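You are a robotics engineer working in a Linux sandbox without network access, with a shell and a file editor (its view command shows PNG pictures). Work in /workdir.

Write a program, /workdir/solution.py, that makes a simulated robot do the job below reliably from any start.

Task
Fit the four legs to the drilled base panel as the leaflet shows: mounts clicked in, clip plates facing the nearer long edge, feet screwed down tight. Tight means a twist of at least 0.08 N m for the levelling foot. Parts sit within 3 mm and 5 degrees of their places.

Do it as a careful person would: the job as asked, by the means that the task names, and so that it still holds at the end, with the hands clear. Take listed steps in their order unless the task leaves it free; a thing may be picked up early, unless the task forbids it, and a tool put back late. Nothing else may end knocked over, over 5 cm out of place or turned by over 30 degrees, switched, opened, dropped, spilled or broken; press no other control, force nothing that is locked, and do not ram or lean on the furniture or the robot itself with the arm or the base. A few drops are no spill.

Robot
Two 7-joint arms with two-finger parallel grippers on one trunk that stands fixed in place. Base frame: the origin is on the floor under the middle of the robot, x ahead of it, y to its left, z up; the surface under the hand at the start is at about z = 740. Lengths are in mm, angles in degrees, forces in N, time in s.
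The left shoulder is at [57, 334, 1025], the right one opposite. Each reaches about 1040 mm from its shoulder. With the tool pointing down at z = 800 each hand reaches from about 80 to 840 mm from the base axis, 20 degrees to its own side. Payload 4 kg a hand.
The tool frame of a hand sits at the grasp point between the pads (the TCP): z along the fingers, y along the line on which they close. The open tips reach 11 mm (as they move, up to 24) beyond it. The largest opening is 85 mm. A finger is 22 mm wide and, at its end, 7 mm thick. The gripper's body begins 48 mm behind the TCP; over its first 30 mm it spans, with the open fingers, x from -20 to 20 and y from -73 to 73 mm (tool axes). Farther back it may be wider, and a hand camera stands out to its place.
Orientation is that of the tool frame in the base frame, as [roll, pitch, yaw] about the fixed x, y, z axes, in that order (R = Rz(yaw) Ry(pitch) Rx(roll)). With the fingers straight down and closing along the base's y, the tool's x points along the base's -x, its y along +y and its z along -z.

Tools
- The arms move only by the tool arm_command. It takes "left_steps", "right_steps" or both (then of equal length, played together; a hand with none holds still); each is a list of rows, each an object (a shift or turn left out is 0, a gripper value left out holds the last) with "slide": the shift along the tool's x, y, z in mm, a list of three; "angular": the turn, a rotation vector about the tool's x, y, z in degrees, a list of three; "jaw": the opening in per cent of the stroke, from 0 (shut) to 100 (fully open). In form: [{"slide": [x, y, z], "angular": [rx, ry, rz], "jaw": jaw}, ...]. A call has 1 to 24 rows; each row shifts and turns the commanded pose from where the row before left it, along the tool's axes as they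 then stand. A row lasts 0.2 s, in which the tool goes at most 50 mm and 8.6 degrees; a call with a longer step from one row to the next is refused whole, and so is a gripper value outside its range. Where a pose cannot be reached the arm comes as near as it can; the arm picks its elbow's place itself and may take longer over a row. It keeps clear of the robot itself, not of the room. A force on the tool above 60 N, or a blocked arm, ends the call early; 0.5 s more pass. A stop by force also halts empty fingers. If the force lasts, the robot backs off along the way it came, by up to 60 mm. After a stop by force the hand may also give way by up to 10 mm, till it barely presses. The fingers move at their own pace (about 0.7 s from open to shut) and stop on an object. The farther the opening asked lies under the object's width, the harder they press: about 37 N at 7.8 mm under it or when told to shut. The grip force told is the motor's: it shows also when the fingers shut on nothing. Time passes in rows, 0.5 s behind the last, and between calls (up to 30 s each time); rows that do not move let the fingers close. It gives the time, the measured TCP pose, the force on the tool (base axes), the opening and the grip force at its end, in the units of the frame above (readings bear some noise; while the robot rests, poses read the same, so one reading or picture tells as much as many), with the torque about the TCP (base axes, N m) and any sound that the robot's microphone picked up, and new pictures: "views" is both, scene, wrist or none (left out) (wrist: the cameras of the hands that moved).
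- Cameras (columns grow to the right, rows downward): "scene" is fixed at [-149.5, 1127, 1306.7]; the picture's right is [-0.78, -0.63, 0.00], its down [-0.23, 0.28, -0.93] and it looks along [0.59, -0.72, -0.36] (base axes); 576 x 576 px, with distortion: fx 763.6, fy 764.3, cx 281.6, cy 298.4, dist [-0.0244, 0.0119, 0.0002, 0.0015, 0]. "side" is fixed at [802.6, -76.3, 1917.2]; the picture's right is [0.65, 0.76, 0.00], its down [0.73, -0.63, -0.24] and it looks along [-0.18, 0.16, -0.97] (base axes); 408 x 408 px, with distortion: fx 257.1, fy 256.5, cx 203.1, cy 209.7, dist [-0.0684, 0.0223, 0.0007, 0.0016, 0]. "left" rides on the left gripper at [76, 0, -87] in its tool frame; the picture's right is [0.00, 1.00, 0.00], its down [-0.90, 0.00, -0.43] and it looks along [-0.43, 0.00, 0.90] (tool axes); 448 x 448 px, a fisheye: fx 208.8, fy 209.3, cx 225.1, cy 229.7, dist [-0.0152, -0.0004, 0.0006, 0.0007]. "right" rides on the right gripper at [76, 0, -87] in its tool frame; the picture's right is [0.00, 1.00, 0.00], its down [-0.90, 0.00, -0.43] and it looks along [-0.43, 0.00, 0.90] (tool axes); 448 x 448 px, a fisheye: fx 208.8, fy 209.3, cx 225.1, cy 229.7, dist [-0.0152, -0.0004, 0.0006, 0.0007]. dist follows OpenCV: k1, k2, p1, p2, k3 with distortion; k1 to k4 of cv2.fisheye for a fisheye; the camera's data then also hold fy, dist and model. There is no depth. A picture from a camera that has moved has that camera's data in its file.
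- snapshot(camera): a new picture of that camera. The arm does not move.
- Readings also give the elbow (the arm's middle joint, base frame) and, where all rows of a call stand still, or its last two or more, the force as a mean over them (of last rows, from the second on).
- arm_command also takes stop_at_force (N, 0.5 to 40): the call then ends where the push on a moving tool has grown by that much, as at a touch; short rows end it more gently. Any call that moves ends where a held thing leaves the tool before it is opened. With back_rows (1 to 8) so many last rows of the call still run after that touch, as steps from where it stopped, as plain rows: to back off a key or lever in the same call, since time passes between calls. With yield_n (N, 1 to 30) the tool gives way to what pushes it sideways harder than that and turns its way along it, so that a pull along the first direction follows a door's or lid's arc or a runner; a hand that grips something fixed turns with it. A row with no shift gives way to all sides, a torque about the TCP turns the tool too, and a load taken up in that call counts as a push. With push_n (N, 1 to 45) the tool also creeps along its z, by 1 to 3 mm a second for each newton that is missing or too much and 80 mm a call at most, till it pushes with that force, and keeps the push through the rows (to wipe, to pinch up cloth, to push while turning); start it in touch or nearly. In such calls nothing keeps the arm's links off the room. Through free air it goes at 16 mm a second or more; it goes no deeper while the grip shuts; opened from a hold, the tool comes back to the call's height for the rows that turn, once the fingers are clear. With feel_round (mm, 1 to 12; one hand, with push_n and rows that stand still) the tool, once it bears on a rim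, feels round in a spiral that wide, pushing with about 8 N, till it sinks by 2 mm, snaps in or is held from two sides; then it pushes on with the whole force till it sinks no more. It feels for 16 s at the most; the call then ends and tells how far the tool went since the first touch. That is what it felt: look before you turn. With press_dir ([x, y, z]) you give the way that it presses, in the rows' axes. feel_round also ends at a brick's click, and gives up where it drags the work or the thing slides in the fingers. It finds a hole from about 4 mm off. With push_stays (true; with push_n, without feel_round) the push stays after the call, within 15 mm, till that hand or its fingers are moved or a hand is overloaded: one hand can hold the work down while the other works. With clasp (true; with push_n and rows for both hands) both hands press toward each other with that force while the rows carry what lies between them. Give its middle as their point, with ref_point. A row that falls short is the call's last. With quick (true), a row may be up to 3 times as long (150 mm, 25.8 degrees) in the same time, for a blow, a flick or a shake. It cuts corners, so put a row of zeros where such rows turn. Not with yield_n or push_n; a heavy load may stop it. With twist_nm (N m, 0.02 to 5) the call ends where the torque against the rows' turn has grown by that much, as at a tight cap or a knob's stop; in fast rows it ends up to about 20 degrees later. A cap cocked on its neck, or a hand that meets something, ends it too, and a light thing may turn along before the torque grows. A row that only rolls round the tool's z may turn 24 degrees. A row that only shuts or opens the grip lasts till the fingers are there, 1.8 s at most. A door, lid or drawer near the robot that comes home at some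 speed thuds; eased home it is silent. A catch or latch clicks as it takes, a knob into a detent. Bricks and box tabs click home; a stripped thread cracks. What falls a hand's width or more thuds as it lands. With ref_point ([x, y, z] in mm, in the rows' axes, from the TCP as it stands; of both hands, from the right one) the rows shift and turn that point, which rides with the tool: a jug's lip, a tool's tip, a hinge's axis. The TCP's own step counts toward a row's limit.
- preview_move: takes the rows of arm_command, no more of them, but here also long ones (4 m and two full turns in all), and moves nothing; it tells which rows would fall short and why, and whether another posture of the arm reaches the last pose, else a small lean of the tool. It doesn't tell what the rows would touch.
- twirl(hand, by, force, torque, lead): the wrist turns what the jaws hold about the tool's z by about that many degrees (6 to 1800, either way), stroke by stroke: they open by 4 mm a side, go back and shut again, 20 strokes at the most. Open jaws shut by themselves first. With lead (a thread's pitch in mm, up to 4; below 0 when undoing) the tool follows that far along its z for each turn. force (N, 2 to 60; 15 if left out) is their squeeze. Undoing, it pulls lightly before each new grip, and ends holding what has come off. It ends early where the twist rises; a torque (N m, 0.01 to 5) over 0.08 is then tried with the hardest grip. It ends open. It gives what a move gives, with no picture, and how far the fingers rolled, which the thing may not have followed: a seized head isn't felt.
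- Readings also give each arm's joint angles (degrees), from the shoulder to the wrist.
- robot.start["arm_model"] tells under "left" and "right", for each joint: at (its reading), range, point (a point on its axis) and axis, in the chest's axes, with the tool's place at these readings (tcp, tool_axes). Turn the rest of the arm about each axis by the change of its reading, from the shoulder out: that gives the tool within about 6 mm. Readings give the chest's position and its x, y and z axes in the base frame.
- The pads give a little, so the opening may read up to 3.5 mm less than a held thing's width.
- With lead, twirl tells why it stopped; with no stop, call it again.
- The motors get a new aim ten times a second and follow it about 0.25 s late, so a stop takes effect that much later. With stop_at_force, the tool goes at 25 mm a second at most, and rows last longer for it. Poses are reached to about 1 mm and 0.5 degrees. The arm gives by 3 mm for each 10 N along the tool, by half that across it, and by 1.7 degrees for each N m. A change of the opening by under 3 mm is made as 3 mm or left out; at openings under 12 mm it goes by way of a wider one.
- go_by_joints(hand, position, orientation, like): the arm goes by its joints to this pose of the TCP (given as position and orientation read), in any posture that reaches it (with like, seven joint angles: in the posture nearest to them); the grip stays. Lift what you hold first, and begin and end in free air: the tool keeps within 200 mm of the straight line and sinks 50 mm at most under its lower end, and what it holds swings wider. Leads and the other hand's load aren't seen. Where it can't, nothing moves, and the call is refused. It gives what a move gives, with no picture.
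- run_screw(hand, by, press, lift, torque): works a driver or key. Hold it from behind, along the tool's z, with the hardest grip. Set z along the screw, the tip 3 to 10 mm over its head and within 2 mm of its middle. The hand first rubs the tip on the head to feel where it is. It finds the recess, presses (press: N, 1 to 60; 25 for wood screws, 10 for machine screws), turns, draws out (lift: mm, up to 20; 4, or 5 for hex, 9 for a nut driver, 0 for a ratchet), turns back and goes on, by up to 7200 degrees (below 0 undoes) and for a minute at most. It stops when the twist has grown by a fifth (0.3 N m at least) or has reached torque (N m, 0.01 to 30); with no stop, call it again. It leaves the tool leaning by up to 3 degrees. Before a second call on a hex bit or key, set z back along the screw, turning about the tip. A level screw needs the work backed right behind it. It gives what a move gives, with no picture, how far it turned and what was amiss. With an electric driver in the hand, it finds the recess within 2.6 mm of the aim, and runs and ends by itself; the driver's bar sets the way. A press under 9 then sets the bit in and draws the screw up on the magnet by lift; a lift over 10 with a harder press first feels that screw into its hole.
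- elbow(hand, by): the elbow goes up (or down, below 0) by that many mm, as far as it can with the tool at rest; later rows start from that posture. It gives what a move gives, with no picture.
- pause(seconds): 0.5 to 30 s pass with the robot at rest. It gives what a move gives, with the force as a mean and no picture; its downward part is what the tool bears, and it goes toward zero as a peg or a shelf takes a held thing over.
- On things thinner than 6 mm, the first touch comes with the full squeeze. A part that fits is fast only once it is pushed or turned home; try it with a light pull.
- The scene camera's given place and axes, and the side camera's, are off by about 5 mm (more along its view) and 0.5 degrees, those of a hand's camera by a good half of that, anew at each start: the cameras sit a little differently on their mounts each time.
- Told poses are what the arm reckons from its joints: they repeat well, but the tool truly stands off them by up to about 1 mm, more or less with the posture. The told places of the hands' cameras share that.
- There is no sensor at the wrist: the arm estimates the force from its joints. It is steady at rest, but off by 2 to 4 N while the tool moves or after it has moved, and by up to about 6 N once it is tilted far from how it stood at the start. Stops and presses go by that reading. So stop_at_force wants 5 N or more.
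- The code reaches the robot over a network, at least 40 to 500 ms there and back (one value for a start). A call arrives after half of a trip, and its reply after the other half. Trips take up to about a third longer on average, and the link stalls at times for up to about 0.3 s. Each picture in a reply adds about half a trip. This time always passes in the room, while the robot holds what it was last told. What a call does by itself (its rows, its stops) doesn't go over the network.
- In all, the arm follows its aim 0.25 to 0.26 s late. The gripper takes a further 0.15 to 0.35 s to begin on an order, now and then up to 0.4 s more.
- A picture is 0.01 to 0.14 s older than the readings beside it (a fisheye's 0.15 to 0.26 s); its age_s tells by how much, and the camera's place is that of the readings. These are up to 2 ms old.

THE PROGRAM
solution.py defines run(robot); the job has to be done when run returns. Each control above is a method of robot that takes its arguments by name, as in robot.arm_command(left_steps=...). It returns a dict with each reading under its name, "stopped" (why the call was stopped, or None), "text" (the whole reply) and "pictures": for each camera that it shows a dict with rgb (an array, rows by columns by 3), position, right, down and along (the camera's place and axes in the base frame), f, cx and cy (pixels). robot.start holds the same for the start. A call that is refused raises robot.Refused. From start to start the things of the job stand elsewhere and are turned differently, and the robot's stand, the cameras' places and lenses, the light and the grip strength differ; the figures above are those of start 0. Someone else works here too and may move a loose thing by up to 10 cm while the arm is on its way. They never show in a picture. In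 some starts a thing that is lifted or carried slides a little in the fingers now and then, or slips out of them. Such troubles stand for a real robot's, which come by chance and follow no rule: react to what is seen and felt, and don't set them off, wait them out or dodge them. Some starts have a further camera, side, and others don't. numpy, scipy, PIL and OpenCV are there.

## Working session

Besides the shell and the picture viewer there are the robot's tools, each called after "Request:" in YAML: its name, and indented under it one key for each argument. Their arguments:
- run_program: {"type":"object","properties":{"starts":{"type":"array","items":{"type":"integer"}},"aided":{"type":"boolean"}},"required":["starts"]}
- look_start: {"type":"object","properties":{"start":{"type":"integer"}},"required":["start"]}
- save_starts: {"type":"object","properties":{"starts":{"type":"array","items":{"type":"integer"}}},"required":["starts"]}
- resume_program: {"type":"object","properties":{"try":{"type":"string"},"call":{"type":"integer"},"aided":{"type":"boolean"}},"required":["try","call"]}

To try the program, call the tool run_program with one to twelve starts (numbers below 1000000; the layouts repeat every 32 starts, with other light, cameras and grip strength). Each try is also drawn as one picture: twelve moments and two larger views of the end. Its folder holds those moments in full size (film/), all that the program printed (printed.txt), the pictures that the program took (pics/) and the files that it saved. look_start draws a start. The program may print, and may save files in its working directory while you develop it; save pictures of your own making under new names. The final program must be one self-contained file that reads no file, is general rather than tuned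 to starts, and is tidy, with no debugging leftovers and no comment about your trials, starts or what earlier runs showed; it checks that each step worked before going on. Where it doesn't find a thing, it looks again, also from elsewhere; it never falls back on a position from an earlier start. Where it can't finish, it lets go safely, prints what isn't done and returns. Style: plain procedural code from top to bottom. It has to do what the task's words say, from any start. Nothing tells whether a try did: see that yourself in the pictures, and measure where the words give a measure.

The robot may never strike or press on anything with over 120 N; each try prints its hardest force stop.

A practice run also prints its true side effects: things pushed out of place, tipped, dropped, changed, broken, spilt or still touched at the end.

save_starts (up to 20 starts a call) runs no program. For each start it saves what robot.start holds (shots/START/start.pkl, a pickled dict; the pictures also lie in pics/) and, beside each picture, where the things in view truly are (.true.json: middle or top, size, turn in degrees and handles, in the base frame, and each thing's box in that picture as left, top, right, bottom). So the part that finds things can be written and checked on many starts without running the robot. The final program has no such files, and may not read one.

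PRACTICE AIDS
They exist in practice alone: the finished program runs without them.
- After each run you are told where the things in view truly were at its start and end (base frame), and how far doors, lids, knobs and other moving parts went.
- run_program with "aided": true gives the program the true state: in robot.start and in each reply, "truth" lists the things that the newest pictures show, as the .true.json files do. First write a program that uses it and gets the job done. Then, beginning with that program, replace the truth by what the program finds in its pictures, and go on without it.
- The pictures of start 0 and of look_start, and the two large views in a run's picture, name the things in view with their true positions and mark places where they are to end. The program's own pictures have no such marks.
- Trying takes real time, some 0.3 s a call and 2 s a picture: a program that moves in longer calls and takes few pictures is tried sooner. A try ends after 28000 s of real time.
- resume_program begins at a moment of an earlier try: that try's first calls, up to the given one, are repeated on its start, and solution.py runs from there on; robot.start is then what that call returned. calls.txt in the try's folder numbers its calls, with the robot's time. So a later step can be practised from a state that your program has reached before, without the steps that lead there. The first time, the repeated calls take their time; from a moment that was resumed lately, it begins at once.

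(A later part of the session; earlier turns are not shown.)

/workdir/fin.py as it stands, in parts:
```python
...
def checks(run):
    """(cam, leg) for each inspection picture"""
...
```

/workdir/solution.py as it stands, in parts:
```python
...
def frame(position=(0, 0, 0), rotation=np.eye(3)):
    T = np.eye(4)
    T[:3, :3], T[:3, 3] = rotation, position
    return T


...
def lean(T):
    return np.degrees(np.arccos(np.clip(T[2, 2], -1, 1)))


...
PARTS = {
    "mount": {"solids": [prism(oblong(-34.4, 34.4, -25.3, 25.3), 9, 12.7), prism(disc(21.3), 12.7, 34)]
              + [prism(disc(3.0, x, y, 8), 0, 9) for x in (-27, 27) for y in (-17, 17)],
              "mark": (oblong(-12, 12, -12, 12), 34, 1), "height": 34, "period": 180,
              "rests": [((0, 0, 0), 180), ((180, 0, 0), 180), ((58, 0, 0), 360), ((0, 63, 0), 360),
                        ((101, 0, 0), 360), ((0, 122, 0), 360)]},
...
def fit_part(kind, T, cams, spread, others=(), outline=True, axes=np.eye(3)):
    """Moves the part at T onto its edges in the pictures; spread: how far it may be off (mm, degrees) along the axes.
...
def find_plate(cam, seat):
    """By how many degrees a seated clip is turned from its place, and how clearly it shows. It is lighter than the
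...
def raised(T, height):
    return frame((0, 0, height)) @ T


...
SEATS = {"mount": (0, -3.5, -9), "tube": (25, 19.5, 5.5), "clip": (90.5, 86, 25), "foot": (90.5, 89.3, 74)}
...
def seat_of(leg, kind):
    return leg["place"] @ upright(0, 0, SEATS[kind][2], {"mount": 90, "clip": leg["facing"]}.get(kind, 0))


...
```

View /workdir/v/a.png

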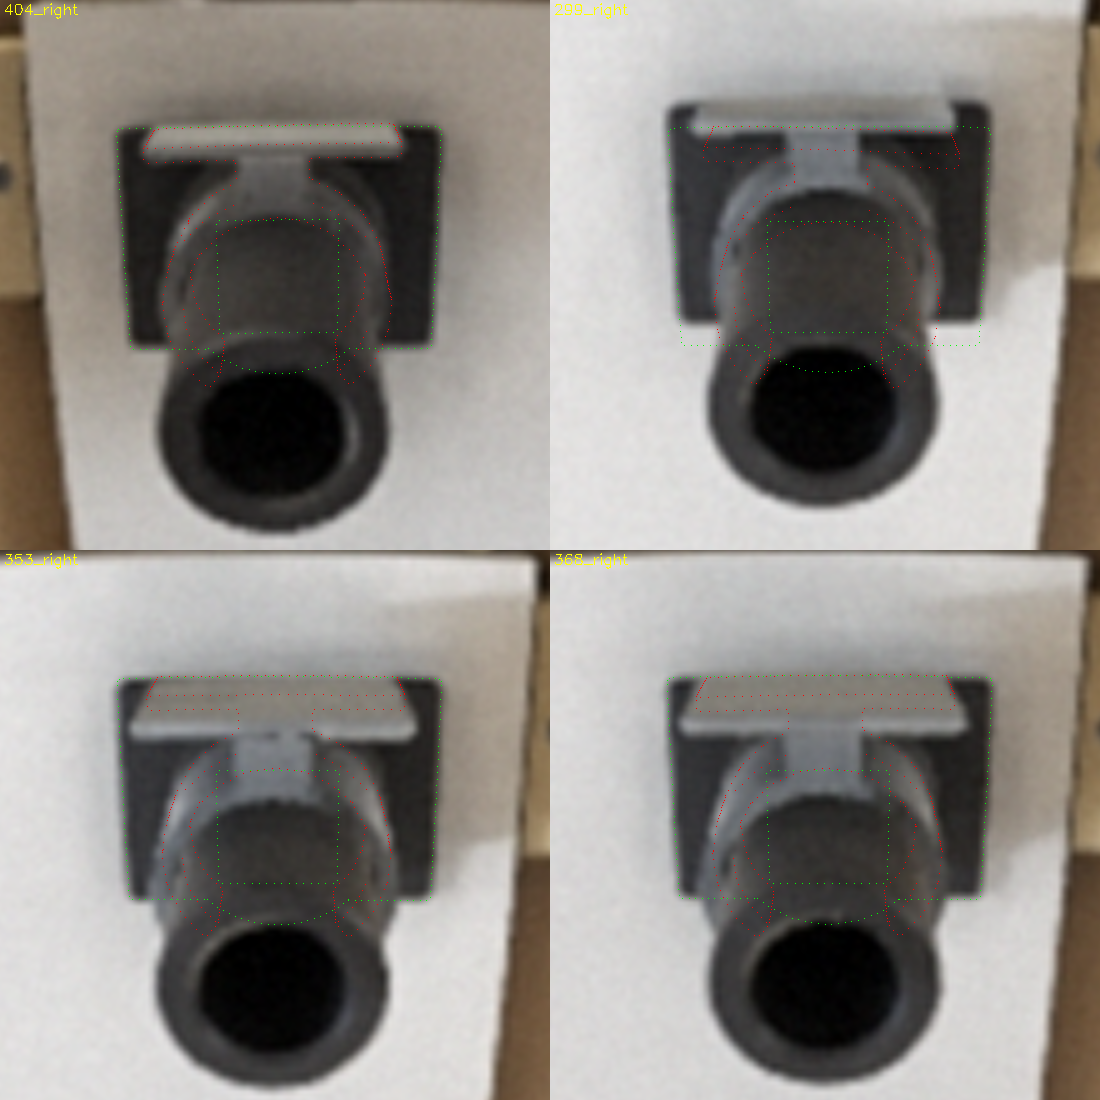

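```bash
cd /workdir && md5sum solution.py && wc -l solution.py job.py vis.py mot.py && grep -n "def clip_turn" -A 45 job.py && cat fin.py && cat t80.py
```

```text
1f6ebcda2dc3a0b81300d90a545d966e  solution.py
  1555 solution.py
   627 job.py
   557 vis.py
   398 mot.py
  3137 total
513:def clip_turn(cam, leg):
514-    """By how many degrees the picture shows the leg's clip turned from its place, or None if it shows no clip."""
515-    seat, upper = seat_of(leg, "mount"), [(PARTS[kind]["solids"], seat_of(leg, kind)) for kind in ("tube", "clip", "foot")]
516-    shift = (fit_part("mount", seat, [cam], (3, 3, 0.3, 0.05, 0.05, 0.5), upper)[0] - seat)[:3, 3]
517-    yaw, contrast = find_plate(cam, frame(shift * (1, 1, 0)) @ seat_of(leg, "clip"))
518-    log('plate', yaw, contrast, shift)
519-    return yaw if contrast > 0.25 else None
520-
521-
522-def inspect(robot, leg, kind):
523-    """Looks at the leg from its clip plate's side; gives the pose of the part in its seat, or None if none is there.
524-    Notes by how much the leg's clip is askew."""
525-    hand, seat = leg["hand"], seat_of(leg, kind)
526-    take_over(robot, hand)
527-    view = leg["place"] @ upright(0, 0, 160 if kind == "foot" else 134, leg["facing"])
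528-    view = pointing(view[:3, 3], heading(view) + 180)
529-    travel(robot, hand, view)
530-    check_arrival(hand, view)
531-    cam = look(robot, hand)
532-    log('shot', hand, 'check', cam, (kind, seat))
533-    if kind in ("clip", "foot"):
534-        yaw = clip_turn(cam, leg)
535-        leg["askew"] = yaw or 0
536-        if kind == "clip":
537-            return None if yaw is None else seat @ upright(0, 0, 0, yaw)
538-    starts = [raised(seat, up) for up in np.linspace(0, SEATS[kind][0] - SEATS[kind][2], 4)]
539-    others = [(PARTS["mount"]["solids"], seat_of(leg, "mount"))] if kind == "tube" else []
540-    T, quality = max((fit_part(kind, start, [cam], (2, 2, 5, 1, 1, 2), others) for start in starts), key=lambda fit: fit[1])
541-    log('seen', kind, np.linalg.inv(seat) @ T, quality)
542-    return T if quality > 0.55 and np.linalg.norm(T[:2, 3] - seat[:2, 3]) < 6 and lean(T) < 10 else None
543-
544-
545-def is_down(leg, kind, T):
546-    driven = leg["driven"] or (kind == "mount" and state["clicked"])
547-    return driven and T[2, 3] - seat_of(leg, kind)[2, 3] < 3.5
548-
549-
550-def fit_to_leg(robot, leg, kind, wanted, attempts):
551-    """Fits one part, again and again if need be; tells whether a picture has shown it home. Each attempt but
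552-    number 0 begins with a look at the leg, and the late ones allow for more of the clip's tolerance."""
553-    for attempt in attempts:
554-        log('step', kind, leg["name"], attempt)
555-        try:
556-            thing = None
557-            if attempt:
558-                free_hand(robot)
"""offline access to the pictures of final-build runs"""
import glob, json, re
from PIL import Image
from ov import *
LENS={e['hand']:e['lens'] for e in pickle.load(open('runs/037_start66/log.pkl','rb'))['log']}
def shot_of(f,hand,gap=85):
    j=json.load(open(f)); j['rgb']=np.array(Image.open(f[:-5]+'.png').convert('RGB'))
    return dict(j,lens=LENS[hand],tool=told_pose(j)@np.linalg.inv(LENS[hand]),gap=gap,name=f.split('/')[-1][:-5])
def shots_of(run,hand):
    fs=sorted(glob.glob(f'runs/{run}/pics/*_{hand}.json'),key=lambda f:int(f.split('/')[-1].split('_')[0]))
    return [shot_of(f,hand) for f in fs]
def setup(run):
    S={h:shots_of(run,h) for h in SIDE}
    score,panel=guess_panel([camera(S[h][1]) for h in SIDE])
    if score<=12: score,panel=guess_panel([camera(s) for h in SIDE for s in S[h][1:8]])
    for h in SIDE:
        low=[s for s in S[h][:16] if s['tool'][2,3]<TABLE+135][:5]
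        m,p,w,miss=calibrate(low,panel)
        sol.optics[h]=dict(mounting=m,panel=p,white=w,miss=miss)
    sol.bench['panel']=np.mean([sol.optics[h]['panel'] for h in SIDE],0)
    return S
def checks(run):
    """(cam, leg) for each inspection picture"""
    S=setup(run); out=[]
    for name,index in (("near right", 0), ("near left", 1), ("far right", 2), ("far left", 3)):
        h=name.split()[1]
        leg=dict(name=name,hand=h,facing=180 if index<2 else 0,place=leg_places(sol.optics[h]['panel'])[index])
        for s in S[h]:
            d=s['tool'][:3,3]-leg['place'][:3,3]
            if np.linalg.norm(d[:2])<5 and min(abs(d[2]-134),abs(d[2]-160))<3 and abs(wrap(heading(s['tool'][:3,:3]@DOWN)+180-leg['facing']))<5:
                out.append((sol.develop(h,s),leg,round(d[2])))
    return out
from fin import *
ims=[]
for cam,leg,z in checks('038_start1012'):
    seat, upper = seat_of(leg, "mount"), [(PARTS[kind]["solids"], seat_of(leg, kind)) for kind in ("tube", "clip", "foot")]
    M,q=fit_part("mount", seat, [cam], (3, 3, 0.3, 0.05, 0.05, 0.5), upper); shift=(M-seat)[:3,3]
    cs=frame(shift * (1, 1, 0)) @ seat_of(leg, "clip")
    y,c=find_plate(cam,cs)
    T,qc=fit_part('clip',cs,[cam],(1,1,1,.3,.3,5),[(PARTS['tube']['solids'],seat_of(leg,'tube'))])
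    print(cam['name'],leg['name'],z,shift.round(1),round(q,2),'plate',y,round(float(c),2),'noshift',find_plate(cam,seat_of(leg,'clip')),'fit',round(qc,2))
    if cam['name'][:3] in('299','353','368','404'): ims.append(label(draw(cam,[('mount',M,(0,255,0)),('clip',cs@upright(0,0,0,y),(255,0,0))],cs[:3,3],55,5),cam['name']))
print(sol.optics)
save('a',ims,2)
```

```bash
cd /workdir && cat job.py
```

```text
# ---------------------------------------------------------------- choosing a grip

ROUND = [(azimuth, 0) for azimuth in range(0, 360, 15)]
# Ways to grip: the width between the pads, the turns (azimuth, roll) of the closing line, the ends of the line
# along which the pads touch, and a cost.
GRIPS = {
    "mount": [(43, ROUND, ((0, 0, 15), (0, 0, 34)), 0),
              (51, [(0, 0), (180, 0)], ((-12, 0, 11), (12, 0, 11)), 6),
              (69, [(90, 0), (270, 0)], ((0, -12, 11), (0, 12, 11)), 6)],
    "tube": [(34, ROUND, ((0, 0, 58), (0, 0, 85)), 0), (34, ROUND, ((0, 0, 22), (0, 0, 49)), 6)],
    "clip": [(42.5, [(azimuth, 0) for azimuth in (0, 180, -12, 12, 168, 192)], ((0, 0, 11), (0, 0, 16)), 0),
             (16, [(0, 90), (0, -90)], ((15, 0, 8), (31, 0, 8)), 6)]
    + [(7.7, [(0, 0), (180, 0)], ((0, y, 0), (0, y, 16)), 12) for y in (-17.4, 17.4)],
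    "foot": [(53.5, ROUND, ((0, 0, 16), (0, 0, 29.5)), 0)],
}
TIP_PLACES = np.array([(x, 0, z) for x in np.arange(-10, 10.1, 2) for z in np.arange(-4, 20.1, 0.5)])
# Height of a part's base over the panel where it meets its seat, where it is surely in, and where it is home.
SEATS = {"mount": (0, -3.5, -9), "tube": (25, 19.5, 5.5), "clip": (90.5, 86, 25), "foot": (90.5, 89.3, 74)}
TIGHT = 0.08  # N m


def grips(kind, T, pitches):
    """Ways to grip the part at T, each with its tool pose in the part's frame, its width and its cost."""
    for width, turns, ends, extra in GRIPS[kind]:
        line = np.linspace(*ends, 15)
        corners = np.array([(x, y * (width / 2 + 14), 0) for x in (-11, 11) for y in (-1, 1)])
        for (azimuth, roll), pitch in product(turns, pitches):
            centre = frame(line.mean(0), turn((0, 0, azimuth)) @ turn((roll, 0, 0)) @ turn((0, pitch, 0)) @ DOWN)
            axes = (T @ centre)[2, :3]
            if axes[2] > -0.49 or abs(axes[1]) > 0.65:
                continue
            body, touch = (apply(np.linalg.inv(centre), points) for points in (wire(kind), line))
            wider = body[np.abs(np.abs(body[:, 1]) - width / 2 - 12) < 10.5] - TIP_PLACES[:, None]
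            tips = apply(T @ centre, corners + TIP_PLACES[:, None])
            free = (~np.any((np.abs(wider[..., 0]) < 13) & (wider[..., 2] < 2), axis=1)
                    & np.all(tips[..., 2] > ground(bench["panel"], tips) + 1.5, axis=1)
                    & (TIP_PLACES[:, 2] - body[:, 2].min() < 45))
            touch = touch - TIP_PLACES[:, None]
            depth = np.clip(np.minimum(11 - np.abs(touch[..., 0]), -touch[..., 2]) / 6, 0, 1).mean(1)
            score = np.where(free, depth - 0.004 * np.abs(TIP_PLACES[:, 0]) - 0.0005 * TIP_PLACES[:, 2], 0)
            if score.max() > 0.25:
                askew = kind in ("mount", "clip") and azimuth % 90 != 0
                yield {"grip": centre @ frame(TIP_PLACES[score.argmax()] - (0, 0, finger_tip(width))), "width": width,
                       "centre": line.mean(0), "makeshift": extra > 0,
                       "cost": extra + 1.5 * askew + 8 * (1 - score.max()) + 20 * abs(axes[1])}


def crowding(solids, T, cloud):
    room = clearance(solids + HAND_BACK, T, cloud)
    return 30 / (room + 2) if room > -0.5 else np.inf


def effort(hand, T, beyond=0):
    """The strain of a tool pose, and more for each time that a pose like it has led to trouble."""
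    alike = sum(np.linalg.norm(T[:3, 3] - p[:3, 3]) < 40 and np.trace(T[:3, :3].T @ p[:3, :3]) > 2.8 for p in state["avoided"])
    return strain(hand, T, beyond) + 4 * alike ** 2


def cheapest(plans):
    return min(plans, key=lambda p: p["cost"], default={"cost": np.inf})


def parts_of(leg):
    return [t for t in things if leg and t.get("leg") is leg]


def plan(hand, thing, pitches, goals, cost_at):
    """The cheapest way for the hand to take the thing to one of the goals; cost_at(goal, way) prices that end."""
    T, cloud = thing["T"], obstacles([thing] + parts_of(thing.get("leg")))
    ways, best = [], {"cost": np.inf}
    for way in grips(thing["kind"], T, pitches):
        tool = T @ way["grip"]
        cost = way["cost"] + effort(hand, tool)
        if cost < np.inf and headroom(HAND_BACK, tool, cloud[:0], 3) < 0:
            extra, opening = min((crowding(hand_solids(round(opening)), tool, cloud) + 20 / (opening - way["width"]), opening)
                                 for opening in (way["width"] + 10, min(way["width"] + 20, 85)))
            ways.append(dict(way, cost=cost + extra, opening=opening, hand=hand, thing=thing))
    for way in sorted(ways, key=lambda w: w["cost"]):
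        for goal in goals if way["cost"] < best["cost"] else ():
            best = cheapest([best, dict(way, goal=goal, cost=way["cost"] + cost_at(goal, way))])
    return best


def seat_of(leg, kind):
    return leg["place"] @ upright(0, 0, SEATS[kind][2], {"mount": 90, "clip": leg["facing"]}.get(kind, 0))


def over_seat(kind, goal, height):
    """The pose of a part this far above where it meets its seat."""
    return raised(goal, SEATS[kind][0] - SEATS[kind][2] + height)


def beside_seat(kind, goal, grip):
    """The tool pose from which the camera sees both the part in the hand and, straight below it, its seat."""
    tool = over_seat(kind, goal, 14) @ grip
    return frame(-70 * unit(tool[:3, 0] * (1, 1, 0))) @ tool


def plan_fitting(leg, thing):
    """A way for the leg's hand to take the thing straight to its seat."""
    hand, kind = leg["hand"], thing["kind"]
    cloud = obstacles([thing] + parts_of(leg))
    cloud = cloud[np.linalg.norm(cloud[:, :2] - leg["place"][:2, 3], axis=1) < 230]

    def cost_at(goal, way):
        grip, fingers = way["grip"], hand_solids(round(way["width"] + 12))
        beside = beside_seat(kind, goal, grip)
        cost = effort(hand, over_seat(kind, goal, 4) @ grip, 20 * (kind == "foot")) + strain(hand, beside, 25) / 3
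        if cost == np.inf or way["makeshift"]:
            return np.inf
        cost += 0.4 * (180 - lean(grip)) + exposure(beside[None, :3, 3]) / 25 + 4 * (kind == "clip" and grip[0, 0] < 0)
        if kind == "foot" or thing.get("leg"):
            return cost
        loaded = fingers + [load_solid(kind, np.linalg.inv(grip))]
        return cost + crowding(fingers, goal @ grip, cloud) + crowding(loaded, beside, cloud)
    goals = [seat_of(leg, kind) @ upright(0, 0, 0, yaw) for yaw in range(0, 360, PARTS[kind]["period"])]
    return plan(hand, thing, (0,) if kind == "foot" else (0, -5, 5, -10, 10), goals, cost_at)


def distance(thing, place):
    return np.linalg.norm(middle_of(thing["kind"], thing["T"])[:2] - place[:2])


def free_place(hand, but=()):
    """The place on the middle of the panel that is farthest from other things."""
    cloud, panel = obstacles(but), upright(*optics[hand]["panel"])
    places = [apply(panel, (x, SIDE[hand] * y, 0)) for x in (-30, 30, -75) for y in (20, -30)]
    return max(places, key=lambda p: min(np.linalg.norm(cloud[:, :2] - p[:2], axis=1).min(), 85))


def righted(T, left):
    """The rotation of T turned toward upright by the shortest way, until it leans by this much."""
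    axis = np.cross(T[:3, 2], (0, 0, 1)) + 1e-6 * T[:3, 0]
    return turn(unit(axis) * (lean(T) - left)) @ T[:3, :3]


def hang(tool, width):
    """How far over its place a part has to be let go, so that the hand stays off the panel."""
    return max(headroom(hand_solids(round(width + 12)) + HAND_BACK, tool, np.zeros((0, 3)), -2), 0)


def plan_staging(hand, thing):
    """A way to stand the thing on the middle of the panel, or to turn it there as far upright as the wrist allows,
    or else to lay it there with its top toward the robot."""
    kind, T = thing["kind"], thing["T"]
    place, cloud = free_place(hand, [thing]), obstacles([thing])
    cloud = cloud[np.linalg.norm(cloud[:, :2] - place[:2], axis=1) < 400]
    if lean(T) < 10 and np.linalg.norm(T[:3, 3] - place) < 25:
        return {"cost": np.inf}

    def cost_at(goal, way):
        tool = goal @ way["grip"]
        cost = effort(hand, tool)
        if cost == np.inf:
            return cost
        if lean(goal) > 1:
            cost += 14 + lean(goal) / 4 + 4 * goal[0, 2] + 25 * (lean(goal) > lean(T) - 1)
        fall = hang(tool, way["width"])
        cost += fall * (3 if kind == "tube" else 0.7)
        return cost + crowding(hand_solids(round(way["width"] + 12)), raised(tool, fall), cloud)
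    leans = [0] + [left for left in ((90,) if kind == "tube" else (20, 40, 68)) if left < lean(T) - 30]
    rotations = [righted(T, left) @ turn((0, 0, spin)) for left in leans
                 for spin in range(0, 360, 30 if left and lean(T) > 165 else 360)]
    if lean(T) > 30:
        rotations.append(T[:3, :3])
    goals = [resting(kind, turn((0, 0, yaw)) @ rotation, place) for rotation in rotations for yaw in range(0, 360, 30)]
    return plan(hand, thing, range(-55, 56, 5) if lean(T) < 10 else range(-180, 180, 4), goals, cost_at)

# ---------------------------------------------------------------- handling a part

# How a part may sit in the fingers: as gripped, slid down, slid aside or tipped. Each with how much better it has to
# fit the picture, with where to start looking (x, z and pitch in the tool's axes), and with the spread of the fit.
# A tube is seen nearly end-on, which tells nothing about its tipping.
SLIDES = [(0, [(0, 0, 0)], (0.5, 0.5, 1.5, 0.2, 0.2, 1)),
          (0.05, [(0, z, 0) for z in (4, 8, 12, 16)], (0.5, 0.5, 3, 0.2, 0.2, 1)),
          (0.11, [(-6, 0, 0), (-3, 3, 0), (3, 3, 0), (6, 6, 0), (0, 10, 0)], (3, 0.5, 3, 0.2, 0.2, 1)),
          (0.15, [(0, 2, pitch) for pitch in (-22, -10, 10, 22)], (2, 0.5, 2, 0.2, 6, 1))]


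def hover(way):
    """The tool pose over a planned grip, from which the fingers go straight down."""
    tool = way["thing"]["T"] @ way["grip"]
    return raised(tool, max(TABLE + 145 - tool[2, 3], 45))


def look_before_gripping(robot, way):
    """Checks from above that the thing and the way to its goal are as known, and refines the thing's pose."""
    hand, thing = way["hand"], way["thing"]
    kind, cam, others = thing["kind"], look(robot, hand), neighbours(thing["T"][:3, 3], [thing])
    starts = [thing["T"]]
    if kind == "tube" and lean(thing["T"]) < 10:
        starts += [thing["T"] @ upright(0, 0, 0, yaw) for yaw in (-22, 22, 45) if lean(way["grip"]) > 165]
        starts += [upended(kind, thing["T"])]
    fits = [fit_part(kind, start, [cam], (5, 5, 0.3, 0.1, 0.1, 5), others) for start in starts]
    T, quality = max(fits, key=lambda fit: fit[1])
    log('shot', hand, 'pick', cam, (kind, thing["T"], T, quality))
    moved = quality < SURE[kind] - 0.22 or np.linalg.norm(T[:3, 3] - thing["T"][:3, 3]) > 8
    if moved or has_changed(cam, np.linspace(T[:3, 3], way["goal"][:3, 3], 4)):
        raise Trouble("things are not where they were")
    thing["T"] = T


def pick_up(robot, way):
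    """Grips the planned thing, and notes its pose in the tool frame."""
    hand, thing = way["hand"], way["thing"]
    state["tried"] = [thing["T"] @ way["grip"], way["goal"] @ way["grip"]]
    take_over(robot, hand)
    travel(robot, hand, hover(way))
    check_arrival(hand, hover(way))
    if not thing.get("leg"):
        look_before_gripping(robot, way)
    kind, T, tool = thing["kind"], thing["T"], thing["T"] @ way["grip"]
    set_jaws(robot, hand, way["opening"])
    move(robot, hand, raised(hover(way), -10))
    move(robot, hand, tool, step=10, stop_at_force=12)
    if np.linalg.norm(tool_pose(hand)[:3, 3] - tool[:3, 3]) > 4:
        raise Trouble("the fingers met something on the way to the " + kind)
    set_jaws(robot, hand, 0)
    things[:] = [t for t in things if t is not thing]
    if abs(state[hand + "_finger_gap"] - way["width"] + 0.5) > 4:
        raise Trouble("the fingers did not close on the " + kind)
    hold = np.linalg.inv(tool_pose(hand)) @ T
    held.update(hand=hand, kind=kind, width=way["width"], centre=way["centre"],
                hold=frame((0, -apply(hold, way["centre"])[1], 0)) @ hold)


def carry(robot, tool):
    travel(robot, held["hand"], tool, load_solid(held["kind"], held["hold"]))
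    check_arrival(held["hand"], tool)


def measure_hold(cam):
    """Notes the part's pose in the fingers as the hand's camera sees it; tells whether it has slid."""
    kind, tool = held["kind"], cam["tool"]
    T, axes = tool @ held["hold"], tool[:3, :3]
    centre, others = apply(T, held["centre"]), neighbours(T[:3, 3])
    seen, best = T, 0.3
    for doubt, slides, spread in SLIDES[:-1] if kind == "tube" else SLIDES:
        for x, z, pitch in slides:
            start = frame(centre + axes @ (x, 0, z), turn(pitch * axes[:, 1])) @ frame(-centre) @ T
            pose, quality = fit_part(kind, start, [cam], spread, others, axes=axes)
            if quality - doubt > best:
                seen, best = pose, quality - doubt
    log('hold', kind, held["hold"], np.linalg.inv(tool) @ seen, best)
    held["hold"] = np.linalg.inv(tool) @ seen
    return np.abs(apply(seen, wire(kind)) - apply(T, wire(kind))).max() > 3


def tool_for(goal):
    """The tool pose that puts the part held at the goal."""
    tool = within_reach(held["hand"], goal @ np.linalg.inv(held["hold"]))
    return frame(goal[:3, 3] - (tool @ held["hold"])[:3, 3]) @ tool


def let_go(robot, hand):
    """Opens the fingers a little if they press on something, draws them straight up and opens them wide."""
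    held.clear()
    if gap_of(hand) > 1:
        set_jaws(robot, hand, gap_of(hand) + 12 * (state[hand + "_finger_force"] > 5))
    T = tool_pose(hand)
    if T[2, 3] < TABLE + 144:
        move(robot, hand, raised(T, max(TABLE + 150 - T[2, 3], 45)), step=15)
    if gap_of(hand) < 80:
        set_jaws(robot, hand, 85)


def set_down(robot, goal):
    """Puts the part held down gently at the goal."""
    hand, kind = held["hand"], held["kind"]
    fall = hang(tool_for(goal), held["width"])
    carry(robot, raised(tool_for(goal), fall + 14))
    cam = look(robot, hand)
    log('shot', hand, 'stage', cam, (kind, held["hold"]))
    if measure_hold(cam):
        move(robot, hand, raised(tool_for(goal), fall + 14))
    move(robot, hand, raised(tool_for(goal), fall or -3), step=2, stop_at_force=6)
    T = tool_pose(hand) @ held["hold"]
    things.append({"kind": kind, "T": resting(kind, righted(T, lean(goal)), (*middle_of(kind, T)[:2], bench["panel"][2]))})
    let_go(robot, hand)


def free_hand(robot):
    """Puts down what is still held, on the panel or else straight below, and lifts the hand clear."""
    hand = state["hand"]
    if held:
        T = tool_pose(hand) @ held["hold"]
        try:
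            set_down(robot, resting(held["kind"], righted(T, lean(T) * (lean(T) > 20)), free_place(hand)))
        except Trouble:
            if held:
                held.clear()
                move(robot, hand, raised(tool_pose(hand), TABLE - tool_pose(hand)[2, 3]), step=5, stop_at_force=6)
    let_go(robot, hand)


def next_way(leg, kind, wanted):
    """What to grip next for this leg, and whether it goes straight to its seat. A part that is toppled, out of the
< truncated lines 299-303 >
...ance(t, middle_of(kind, o["T"])) < 120 for o in own)]
    for group in (at_seat, own, around):
        ready = [t for t in group if t["kind"] == kind and lean(t["T"]) < 10 and (group is not at_seat or len(group) == 1)]
        direct = cheapest(plan_fitting(leg, t) for t in ready)
        if direct["cost"] >= 55:
            staging = cheapest(plan_staging(hand, t) for t in group for hand in SIDE)
            if staging["cost"] < np.inf:
                return staging, False
        if direct["cost"] < np.inf:
            return direct, True
    things[:] = [t for t in things if t.get("leg") or t["kind"] != kind]
    raise Trouble("no %s was found that can be gripped" % kind)


def choose(robot, leg, kind, wanted):
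    """A way to take a part of this kind to the leg, once all that has to be moved first is moved."""
    for _ in range(6):
        way, direct = next_way(leg, kind, wanted)
        log('plan', 'direct' if direct else 'staging', way)
        if direct:
            return way
        toppled = lean(way["thing"]["T"]) > 10
        pick_up(robot, way)
        set_down(robot, way["goal"])
        if toppled:
            survey(robot, way["hand"])
    raise Trouble("no %s could be made ready" % kind)

# ---------------------------------------------------------------- fitting a part

def locate_seat(leg, kind, cam):
    """Moves the leg's place to where the picture shows what takes this part: holes, socket or tube mouth."""
    place = leg["place"]
    if kind == "mount":
        holes = apply(place, PEGS)
        spots = find_spots(cam, place[:2, 3], (40, 50), place[2, 3], 0.25)[0]
        shifts = [s - h for h in holes for s in spots if np.linalg.norm(s - h) < 7]
        shift, seen = np.mean(shifts or [np.zeros(3)], 0), len(shifts) >= 3
        log('seat', kind, shift, len(shifts))
    else:
        below = "mount" if kind == "tube" else "tube"
        for spread in ((3, 3, 0.3, 0.05, 0.05, 0.5), (0.2, 0.2, 0.3, 0.05, 0.05, 0.5)):
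            T, quality = fit_part(below, seat_of(leg, below), [cam], spread, outline=below == "mount")
            if quality > 0.6:
                break
        shift, seen = T[:3, 3] - place[:3, 3], quality > 0.5
        log('seat', kind, shift, quality)
    if not seen:
        raise Trouble("the seat for the %s was not seen" % kind)
    leg["place"] = frame((shift[0], shift[1], 0)) @ place


def nearest_seat(leg, kind):
    """Of the right poses for the part held, the one that it is turned least from."""
    seat = seat_of(leg, kind)
    twist = heading(tool_pose(leg["hand"]) @ held["hold"]) - heading(seat)
    return seat @ upright(0, 0, 0, twist if kind == "foot" else twist - wrap(twist, PARTS[kind]["period"]))


def aim(robot, leg, kind, goal):
    """Brings the part held to just over its seat, by one picture that shows them both."""
    hand = leg["hand"]
    carry(robot, beside_seat(kind, goal, np.linalg.inv(held["hold"])))
    cam = look(robot, hand)
    log('shot', hand, 'aim', cam, (kind, held["hold"], leg["place"]))
    if measure_hold(cam):
        if kind == "foot" or lean(cam["tool"] @ held["hold"]) > 8:
            raise Trouble("the %s slid in the fingers" % kind)
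        carry(robot, beside_seat(kind, goal, np.linalg.inv(held["hold"])))
    locate_seat(leg, kind, cam)
    goal = nearest_seat(leg, kind)
    move(robot, hand, tool_for(over_seat(kind, goal, 14)), step=18)
    move(robot, hand, tool_for(over_seat(kind, goal, 3)), step=5, stop_at_force=8)


def height_of(leg, hold):
    """How high over the panel the base of the part in the hand is."""
    log('height', (tool_pose(leg["hand"]) @ hold), leg["place"])
    return (tool_pose(leg["hand"]) @ hold)[2, 3] - leg["place"][2, 3]


def twisting(hand, angle):
    """Rows that turn the part held about its own upright axis."""
    T = tool_pose(hand)
    base = (T @ held["hold"])[:3, 3]
    return rows_along(T, [frame(base, turn((0, 0, a))) @ frame(-base) @ T for a in np.linspace(0, angle, 5)[1:]])


def enter(robot, leg, kind):
    """Lowers the part with a light push; tells whether it went in. If it bears on the rim, a tube is turned step by
    step until its square end drops in, and then any part feels round for its seat."""
    hand = leg["hand"]
    way = SIDE[hand] * np.copysign(1, state[hand + "_joint angles"][6])
    twists = [0, 0] + ([-4, 8, -12, 16] + [4.1] * 20) * (kind == "tube")
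    for twist, force, options in [(twist, 8, {}) for twist in twists] + [(0, 12, {"feel_round": 3})]:
        press(robot, hand, force, (twisting(hand, way * twist) if twist else [{}] * 4) + [{}] * 4, **options)
        if height_of(leg, held["hold"]) < SEATS[kind][1] or (kind == "mount" and state["clicked"]):
            return True
    return False


def click_in(robot, leg, hold):
    """Pushes a mount ever harder until it clicks; one that is fully down after repeated tries counts as in."""
    leg["pushes"] += 1
    rocking = [{"angular": [0.4 * a, 0.4 * b, 0]}
               for a, b in [(1, 0), (0, 1), (-1, 0), (-1, 0), (0, -1), (0, -1), (1, 0), (0, 1)]]
    for force, rows in ((20, [{}] * 8), (32, [{}] * 8), (45, [{}] * 8), (45, rocking * 2)):
        if not state["clicked"]:
            press(robot, leg["hand"], force, rows)
            log('height', (tool_pose(leg["hand"]) @ hold), leg["place"])
    return state["clicked"] or (leg["pushes"] > 2 and height_of(leg, hold) < SEATS["mount"][2] + 2)


def slide_home(robot, leg, kind, hold):
    """Pushes a tube or a clip down; tells whether it got to the bottom."""
    for force in (8, 10, 14):
        press(robot, leg["hand"], force, [{}] * (24 if kind == "clip" and force == 8 else 10))
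        above = height_of(leg, hold) - SEATS[kind][2]
        if above < 1.5:
            break
    return above < 2.5


def tighten(robot, hand):
    """Turns the foot on degree by degree, so as not to wedge the tube in its mount; tells whether the wrist has felt
    well over the twist that counts as tight."""
    set_jaws(robot, hand, GRIPS["foot"][0][0] - 2.5)
    slack = state[hand + "_ft_torque"][2]
    for _ in range(24):
        play(robot, hand, [{"angular": [0, 0, 1]}, {}, {}])
        log('twist', hand, slack)
        if state[hand + "_ft_torque"][2] - slack > 3 * TIGHT:
            return True
    return False


def screw_down(robot, hand):
    """Runs the foot down with a light squeeze, which slips before it can strain the leg, and tightens it."""
    for _ in range(5):
        reply = note(robot.twirl(hand=hand, by=720, force=7, torque=TIGHT, lead=4))
        log('play', hand, reply, 'twirl')
        if reply["stopped"] and "twist" not in reply["stopped"] and "too hard" not in reply["stopped"]:
            raise Trouble("the foot could not be turned (%s)" % reply["stopped"])
        if reply["stopped"] and tighten(robot, hand):
            return True
    return False


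def put_in(robot, leg, way):
    """Grips the part, takes it to its seat unless it is there already, and drives it home."""
    if way["cost"] == np.inf:
        raise Trouble("it cannot be gripped in its seat")
    hand, kind, in_seat = leg["hand"], way["thing"]["kind"], bool(way["thing"].get("leg"))
    pick_up(robot, way)
    if in_seat:
        goal = nearest_seat(leg, kind)
        T = tool_pose(hand) @ held["hold"]
        move(robot, hand, tool_for(frame(T[:3, 3], goal[:3, :3]) if kind == "clip" else T), step=5, stop_at_force=15)
    else:
        goal, state["clicked"] = way["goal"], False
    for attempt in range(3):
        if attempt or not in_seat:
            aim(robot, leg, kind, goal)
        if enter(robot, leg, kind):
            break
    else:
        raise Trouble("the %s did not go into its seat" % kind)
    hold = held["hold"]
    held.clear()
    if kind == "foot":
        if leg["driven"]:
            note(robot.twirl(hand=hand, by=-360, force=10, lead=-4))
        leg["driven"] = screw_down(robot, hand)
    else:
        leg["driven"] = click_in(robot, leg, hold) if kind == "mount" else slide_home(robot, leg, kind, hold)
    let_go(robot, hand)


def slanted_grips(seat):
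    """Ways to reach in under a leg's foot and take the clip by its ring."""
    cloud, fingers = obstacles(), hand_solids(58)
    for hand, side, azimuth, pitch in product(SIDE, (0, 180), range(-40, 41, 10), (48, 54, 60)):
        slant = turn((0, 0, side + azimuth)) @ turn((0, pitch, 0)) @ DOWN
        tool = seat @ frame((0, 0, 16), slant) @ frame((0, 0, 7 - finger_tip(42.5)))
        outside = tool @ frame((0, 0, -55))
        cost = effort(hand, tool) + strain(hand, outside)
        if cost < np.inf and headroom(fingers + HAND_BACK, outside, cloud, 3) < 0:
            yield {"hand": hand, "tool": tool, "outside": outside, "cost": cost + 3 * crowding(fingers, tool, cloud)}


def turn_clip_back(robot, leg):
    """Sets a clip straight that has crept round while the foot was screwed in."""
    seat = seat_of(leg, "clip")
    way = cheapest(slanted_grips(seat))
    log('slant', way)
    if way["cost"] == np.inf:
        raise Trouble("the clip cannot be reached under the foot")
    hand, state["tried"] = way["hand"], [way["tool"]]
    take_over(robot, hand)
    set_jaws(robot, hand, 58)
    travel(robot, hand, way["outside"])
    check_arrival(hand, way["outside"])
    move(robot, hand, way["tool"], step=10, stop_at_force=12)
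    if np.linalg.norm(tool_pose(hand)[:3, 3] - way["tool"][:3, 3]) < 3:
        set_jaws(robot, hand, 37)
        move(robot, hand, seat @ upright(0, 0, 0, -leg["askew"]) @ np.linalg.inv(seat) @ tool_pose(hand), stop_at_force=20)
        set_jaws(robot, hand, 58)
    move(robot, hand, way["outside"], step=12)


def clip_turn(cam, leg):
    """By how many degrees the picture shows the leg's clip turned from its place, or None if it shows no clip."""
    seat, upper = seat_of(leg, "mount"), [(PARTS[kind]["solids"], seat_of(leg, kind)) for kind in ("tube", "clip", "foot")]
    shift = (fit_part("mount", seat, [cam], (3, 3, 0.3, 0.05, 0.05, 0.5), upper)[0] - seat)[:3, 3]
    yaw, contrast = find_plate(cam, frame(shift * (1, 1, 0)) @ seat_of(leg, "clip"))
    log('plate', yaw, contrast, shift)
    return yaw if contrast > 0.25 else None


def inspect(robot, leg, kind):
    """Looks at the leg from its clip plate's side; gives the pose of the part in its seat, or None if none is there.
    Notes by how much the leg's clip is askew."""
    hand, seat = leg["hand"], seat_of(leg, kind)
    take_over(robot, hand)
    view = leg["place"] @ upright(0, 0, 160 if kind == "foot" else 134, leg["facing"])
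    view = pointing(view[:3, 3], heading(view) + 180)
    travel(robot, hand, view)
    check_arrival(hand, view)
    cam = look(robot, hand)
    log('shot', hand, 'check', cam, (kind, seat))
    if kind in ("clip", "foot"):
        yaw = clip_turn(cam, leg)
        leg["askew"] = yaw or 0
        if kind == "clip":
            return None if yaw is None else seat @ upright(0, 0, 0, yaw)
    starts = [raised(seat, up) for up in np.linspace(0, SEATS[kind][0] - SEATS[kind][2], 4)]
    others = [(PARTS["mount"]["solids"], seat_of(leg, "mount"))] if kind == "tube" else []
    T, quality = max((fit_part(kind, start, [cam], (2, 2, 5, 1, 1, 2), others) for start in starts), key=lambda fit: fit[1])
    log('seen', kind, np.linalg.inv(seat) @ T, quality)
    return T if quality > 0.55 and np.linalg.norm(T[:2, 3] - seat[:2, 3]) < 6 and lean(T) < 10 else None


def is_down(leg, kind, T):
    driven = leg["driven"] or (kind == "mount" and state["clicked"])
    return driven and T[2, 3] - seat_of(leg, kind)[2, 3] < 3.5


def fit_to_leg(robot, leg, kind, wanted, attempts):
    """Fits one part, again and again if need be; tells whether a picture has shown it home. Each attempt but
    number 0 begins with a look at the leg, and the late ones allow for more of the clip's tolerance."""
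    for attempt in attempts:
        log('step', kind, leg["name"], attempt)
        try:
            thing = None
            if attempt:
                free_hand(robot)
                last, T = state["hand"], inspect(robot, leg, kind)
                things[:] = [t for t in things if not (t.get("leg") is leg and t["kind"] == kind)]
                if T is None:
                    leg["driven"] = False
                    survey(robot, last)
                    if lacking(things):
                        survey(robot, other(last))
                else:
                    thing = {"kind": kind, "T": T, "leg": leg}
                    things[:] = [t for t in things if t.get("leg") or distance(t, T[:3, 3]) > 15] + [thing]
                    if is_down(leg, kind, T) and abs(leg["askew"]) < (2.4 if attempt < 8 else 4.4):
                        return True
            if thing and kind == "foot" and is_down(leg, kind, T):
                turn_clip_back(robot, leg)
            else:
                put_in(robot, leg, plan_fitting(leg, thing) if thing else choose(robot, leg, kind, wanted))
        except (Trouble, robot.Refused) as trouble:
            print("%s leg, %s: %s" % (leg["name"], kind, trouble))
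            state["avoided"] += state["tried"]
        state["tried"] = []
    return False

# ---------------------------------------------------------------- the job

def assemble(robot, to_do):
    """Works through the leaflet's steps, and strikes each off the list once it is seen done."""
    for _ in range(3):
        try:
            explore(robot)
            break
        except Trouble as trouble:
            print(trouble)
    else:
        return
    legs = {}
    for name, index in (("near right", 0), ("near left", 1), ("far right", 2), ("far left", 3)):
        hand = name.split()[1]
        legs[name] = {"name": name, "hand": hand, "facing": 180 if index < 2 else 0,
                      "place": leg_places(optics[hand]["panel"])[index]}
    while to_do:
        kind, name = to_do[0]
        wanted = sum(k == kind and legs[n]["hand"] == legs[name]["hand"] for k, n in to_do)
        if kind == "last check":
            done = fit_to_leg(robot, legs[name], "foot", 1, range(8, 13))
        else:
            legs[name].update(driven=False, pushes=0, askew=0)
            state["clicked"] = False
            done = fit_to_leg(robot, legs[name], kind, wanted, range(12))
        if not done:
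            return
        to_do.pop(0)


def run(robot):
    """Fits the legs, takes the hands clear and tells what, if anything, is left to do."""
    note(robot.start)
    log('start', robot)
    names = ["far right", "near right", "far left", "near left"]
    to_do = [(kind, name) for i, kind in enumerate(("mount", "tube", "clip", "foot", "last check"))
             for name in names[::(-1) ** i]]
    try:
        assemble(robot, to_do)
        free_hand(robot)
        for hand in SIDE:
            park(robot, hand)
    except (Trouble, robot.Refused) as trouble:
        print(trouble)
    print("Not done: " + ", ".join("%s of the %s leg" % step for step in to_do) if to_do else "All four legs are fitted.")
    log('end')
```

```bash
cd /workdir && grep -n "def find_plate" -A 40 vis.py; cat build.sh final.sh; ls runs | tail -50
```

```text
271:def find_plate(cam, seat):
272-    """By how many degrees a seated clip is turned from its place, and how clearly it shows. It is lighter than the
273-    mount under it: at the plate's inner edge and ends, and at the sides of its neck and ring."""
274-    sides = np.c_[disc(1, corners=72)[9:18], np.zeros(9)]
275-    edges = [([(28.3, y, 16) for y in range(9, 21)], (-1, 0, 0), 0.1),
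276-             ([(29, 22.7, 16), (30, 22.7, 16)] + [(30.9, 22.7, z) for z in (16, 13, 10)], (0, 1, 0), 0.35),
277-             ([(x, 6.5, 16) for x in range(23, 27)], (0, 1, 0), 0.2),
278-             (21.3 * sides + (0, 0, 16), sides, 0.35)]
279-    places = np.array(list(product(np.arange(-1.5, 1.6, 0.25), np.arange(-40, 40.1, 0.5))))
280-    poses = np.array([seat @ upright(0, aside, 0, yaw) for aside, yaw in places])
281-    contrasts = []
282-    for points, outward, _ in edges:
283-        layers = np.array([[(points + out * np.array(outward)) * (1, side, 1) for side in (-1, 1)]
284-                           for out in np.arange(-2.5, 2.6, 0.5)])
285-        spots = layers.reshape(-1, 3) @ poses[:, :3, :3].transpose(0, 2, 1) + poses[:, None, :3, 3]
286-        light = np.log(np.abs(sample(cam, cam["tones"], spots)[..., 0]) + 10).reshape(len(poses), len(layers), -1).mean(2)
287-        contrasts.append(np.max(light[:, :-4] - light[:, 4:], axis=1))
288-    best = np.argmax(np.array([weight for _, _, weight in edges]) @ contrasts - 0.0075 * places[:, 0] ** 2)
289-    return places[best, 1], (contrasts[0][best] + contrasts[1][best]) / 2
290-
291-# ---------------------------------------------------------------- the panel
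292-
293-TABLE, PANEL_TOP = 740.0, 756.0
294-TABLE_FRONT, TABLE_SIDE = 200, 600  # from the panel's middle to the table's edges
295-PEGS = np.array([[x, y, 0] for x in (-17, 17) for y in (-27, 27)], float)
296-
297-
298-def find_spots(cam, centre, half, z, step=0.5):
299-    """Round dark spots of a drill hole's size on white, on the level z: their places and the white around them."""
300-    x, y = np.meshgrid(np.arange(-half[0], half[0], step) + centre[0], np.arange(-half[1], half[1], step) + centre[1])
301-    rgb = sample(cam, cam["rgb"], np.dstack([x, y, np.full(x.shape, z)])).astype(np.float32)
302-    grey = rgb.mean(2)
303-    size = int(16 / step) | 1
304-    around = cv2.morphologyEx(cv2.GaussianBlur(grey, (0, 0), 0.8 / step), cv2.MORPH_CLOSE, np.ones((size, size), np.uint8))
305-    dark = 1 - grey / np.maximum(around, 1)
306-    count, _, stats, _ = cv2.connectedComponentsWithStats((dark > 0.2).astype(np.uint8))
307-    spots, whites, m = [], [], int(2.5 / step)
308-    for left, top, w, h, area in stats[1:count]:
309-        if not (18 < area * step ** 2 < 110 and area > 0.6 * w * h and max(w, h) < 1.7 * min(w, h)) or min(left, top) < m:
310-            continue
311-        box = np.s_[top - m:top + h + m, left - m:left + w + m]
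#!/bin/bash
cd /workdir; cat vis.py mot.py job.py dev.py $1 > solution.py; cp solution.py sol.py; python -c "import sol"
#!/bin/bash
cd /workdir; cat vis.py mot.py job.py | grep -v '^ *log(' > solution.py; python -c "import solution"
027_start58
027_start59
027_start60
027_start61
027_start62
027_start63
027_start64
027_start65
027_start69
027_start74
027_start75
027_start83
028_start1000
028_start1001
028_start1002
028_start1003
028_start1004
028_start1005
028_start1006
028_start1007
028_start1008
028_start1009
028_start1010
028_start1011
029_start1001
030_start1001
031_start1001
032_start1001
033_start1001
034_start1001
035_start1001
036_start1001
037_start1001
037_start66
037_start67
037_start68
037_start70
037_start71
038_start1012
038_start1013
038_start1014
038_start1015
038_start1016
038_start1017
038_start1018
038_start1019
038_start1020
038_start1021
038_start1022
038_start1023
```

```bash
cd /workdir && nproc && ./build.sh && cat > t81.py <<'E'
import sys
from fin import *
run=sys.argv[1]
rows=[]
for cam,leg,z in checks(run):
    seat, upper = seat_of(leg, "mount"), [(PARTS[kind]["solids"], seat_of(leg, kind)) for kind in ("tube", "clip", "foot")]
    M,q=fit_part("mount", seat, [cam], (3, 3, 0.3, 0.05, 0.05, 0.5), upper); shift=(M-seat)[:3,3]
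    y,c=find_plate(cam,frame(shift * (1, 1, 0)) @ seat_of(leg, "clip"))
    y0,c0=find_plate(cam,seat_of(leg,'clip'))
    qs={}
    for kind in ('mount','tube','foot'):
        s=seat_of(leg,kind)
        starts = [raised(s, up) for up in np.linspace(0, SEATS[kind][0] - SEATS[kind][2], 4)]
        others = [(PARTS["mount"]["solids"], seat_of(leg, "mount"))] if kind == "tube" else []
        T, quality = max((fit_part(kind, start, [cam], (2, 2, 5, 1, 1, 2), others) for start in starts), key=lambda fit: fit[1])
        qs[kind]=(quality,np.linalg.norm(T[:2,3]-s[:2,3]),T[2,3]-s[2,3],lean(T))
    rows.append(dict(run=run,n=int(cam['name'].split('_')[0]),leg=leg['name'],z=z,shift=shift,q=q,y=y,c=float(c),y0=y0,c0=float(c0),qs=qs))
pickle.dump(sorted(rows,key=lambda r:r['n']),open(f'/tmp/chk_{run}.pkl','wb'))
E
time (ls runs | grep -E '^(028|038)_' | OMP_NUM_THREADS=1 xargs -P $(nproc) -n1 python t81.py); ./final.sh; md5sum solution.py
```

```text
2
1f6ebcda2dc3a0b81300d90a545d966e  solution.py
real	1m54.666s
user	3m28.854s
sys	0m12.505s
```

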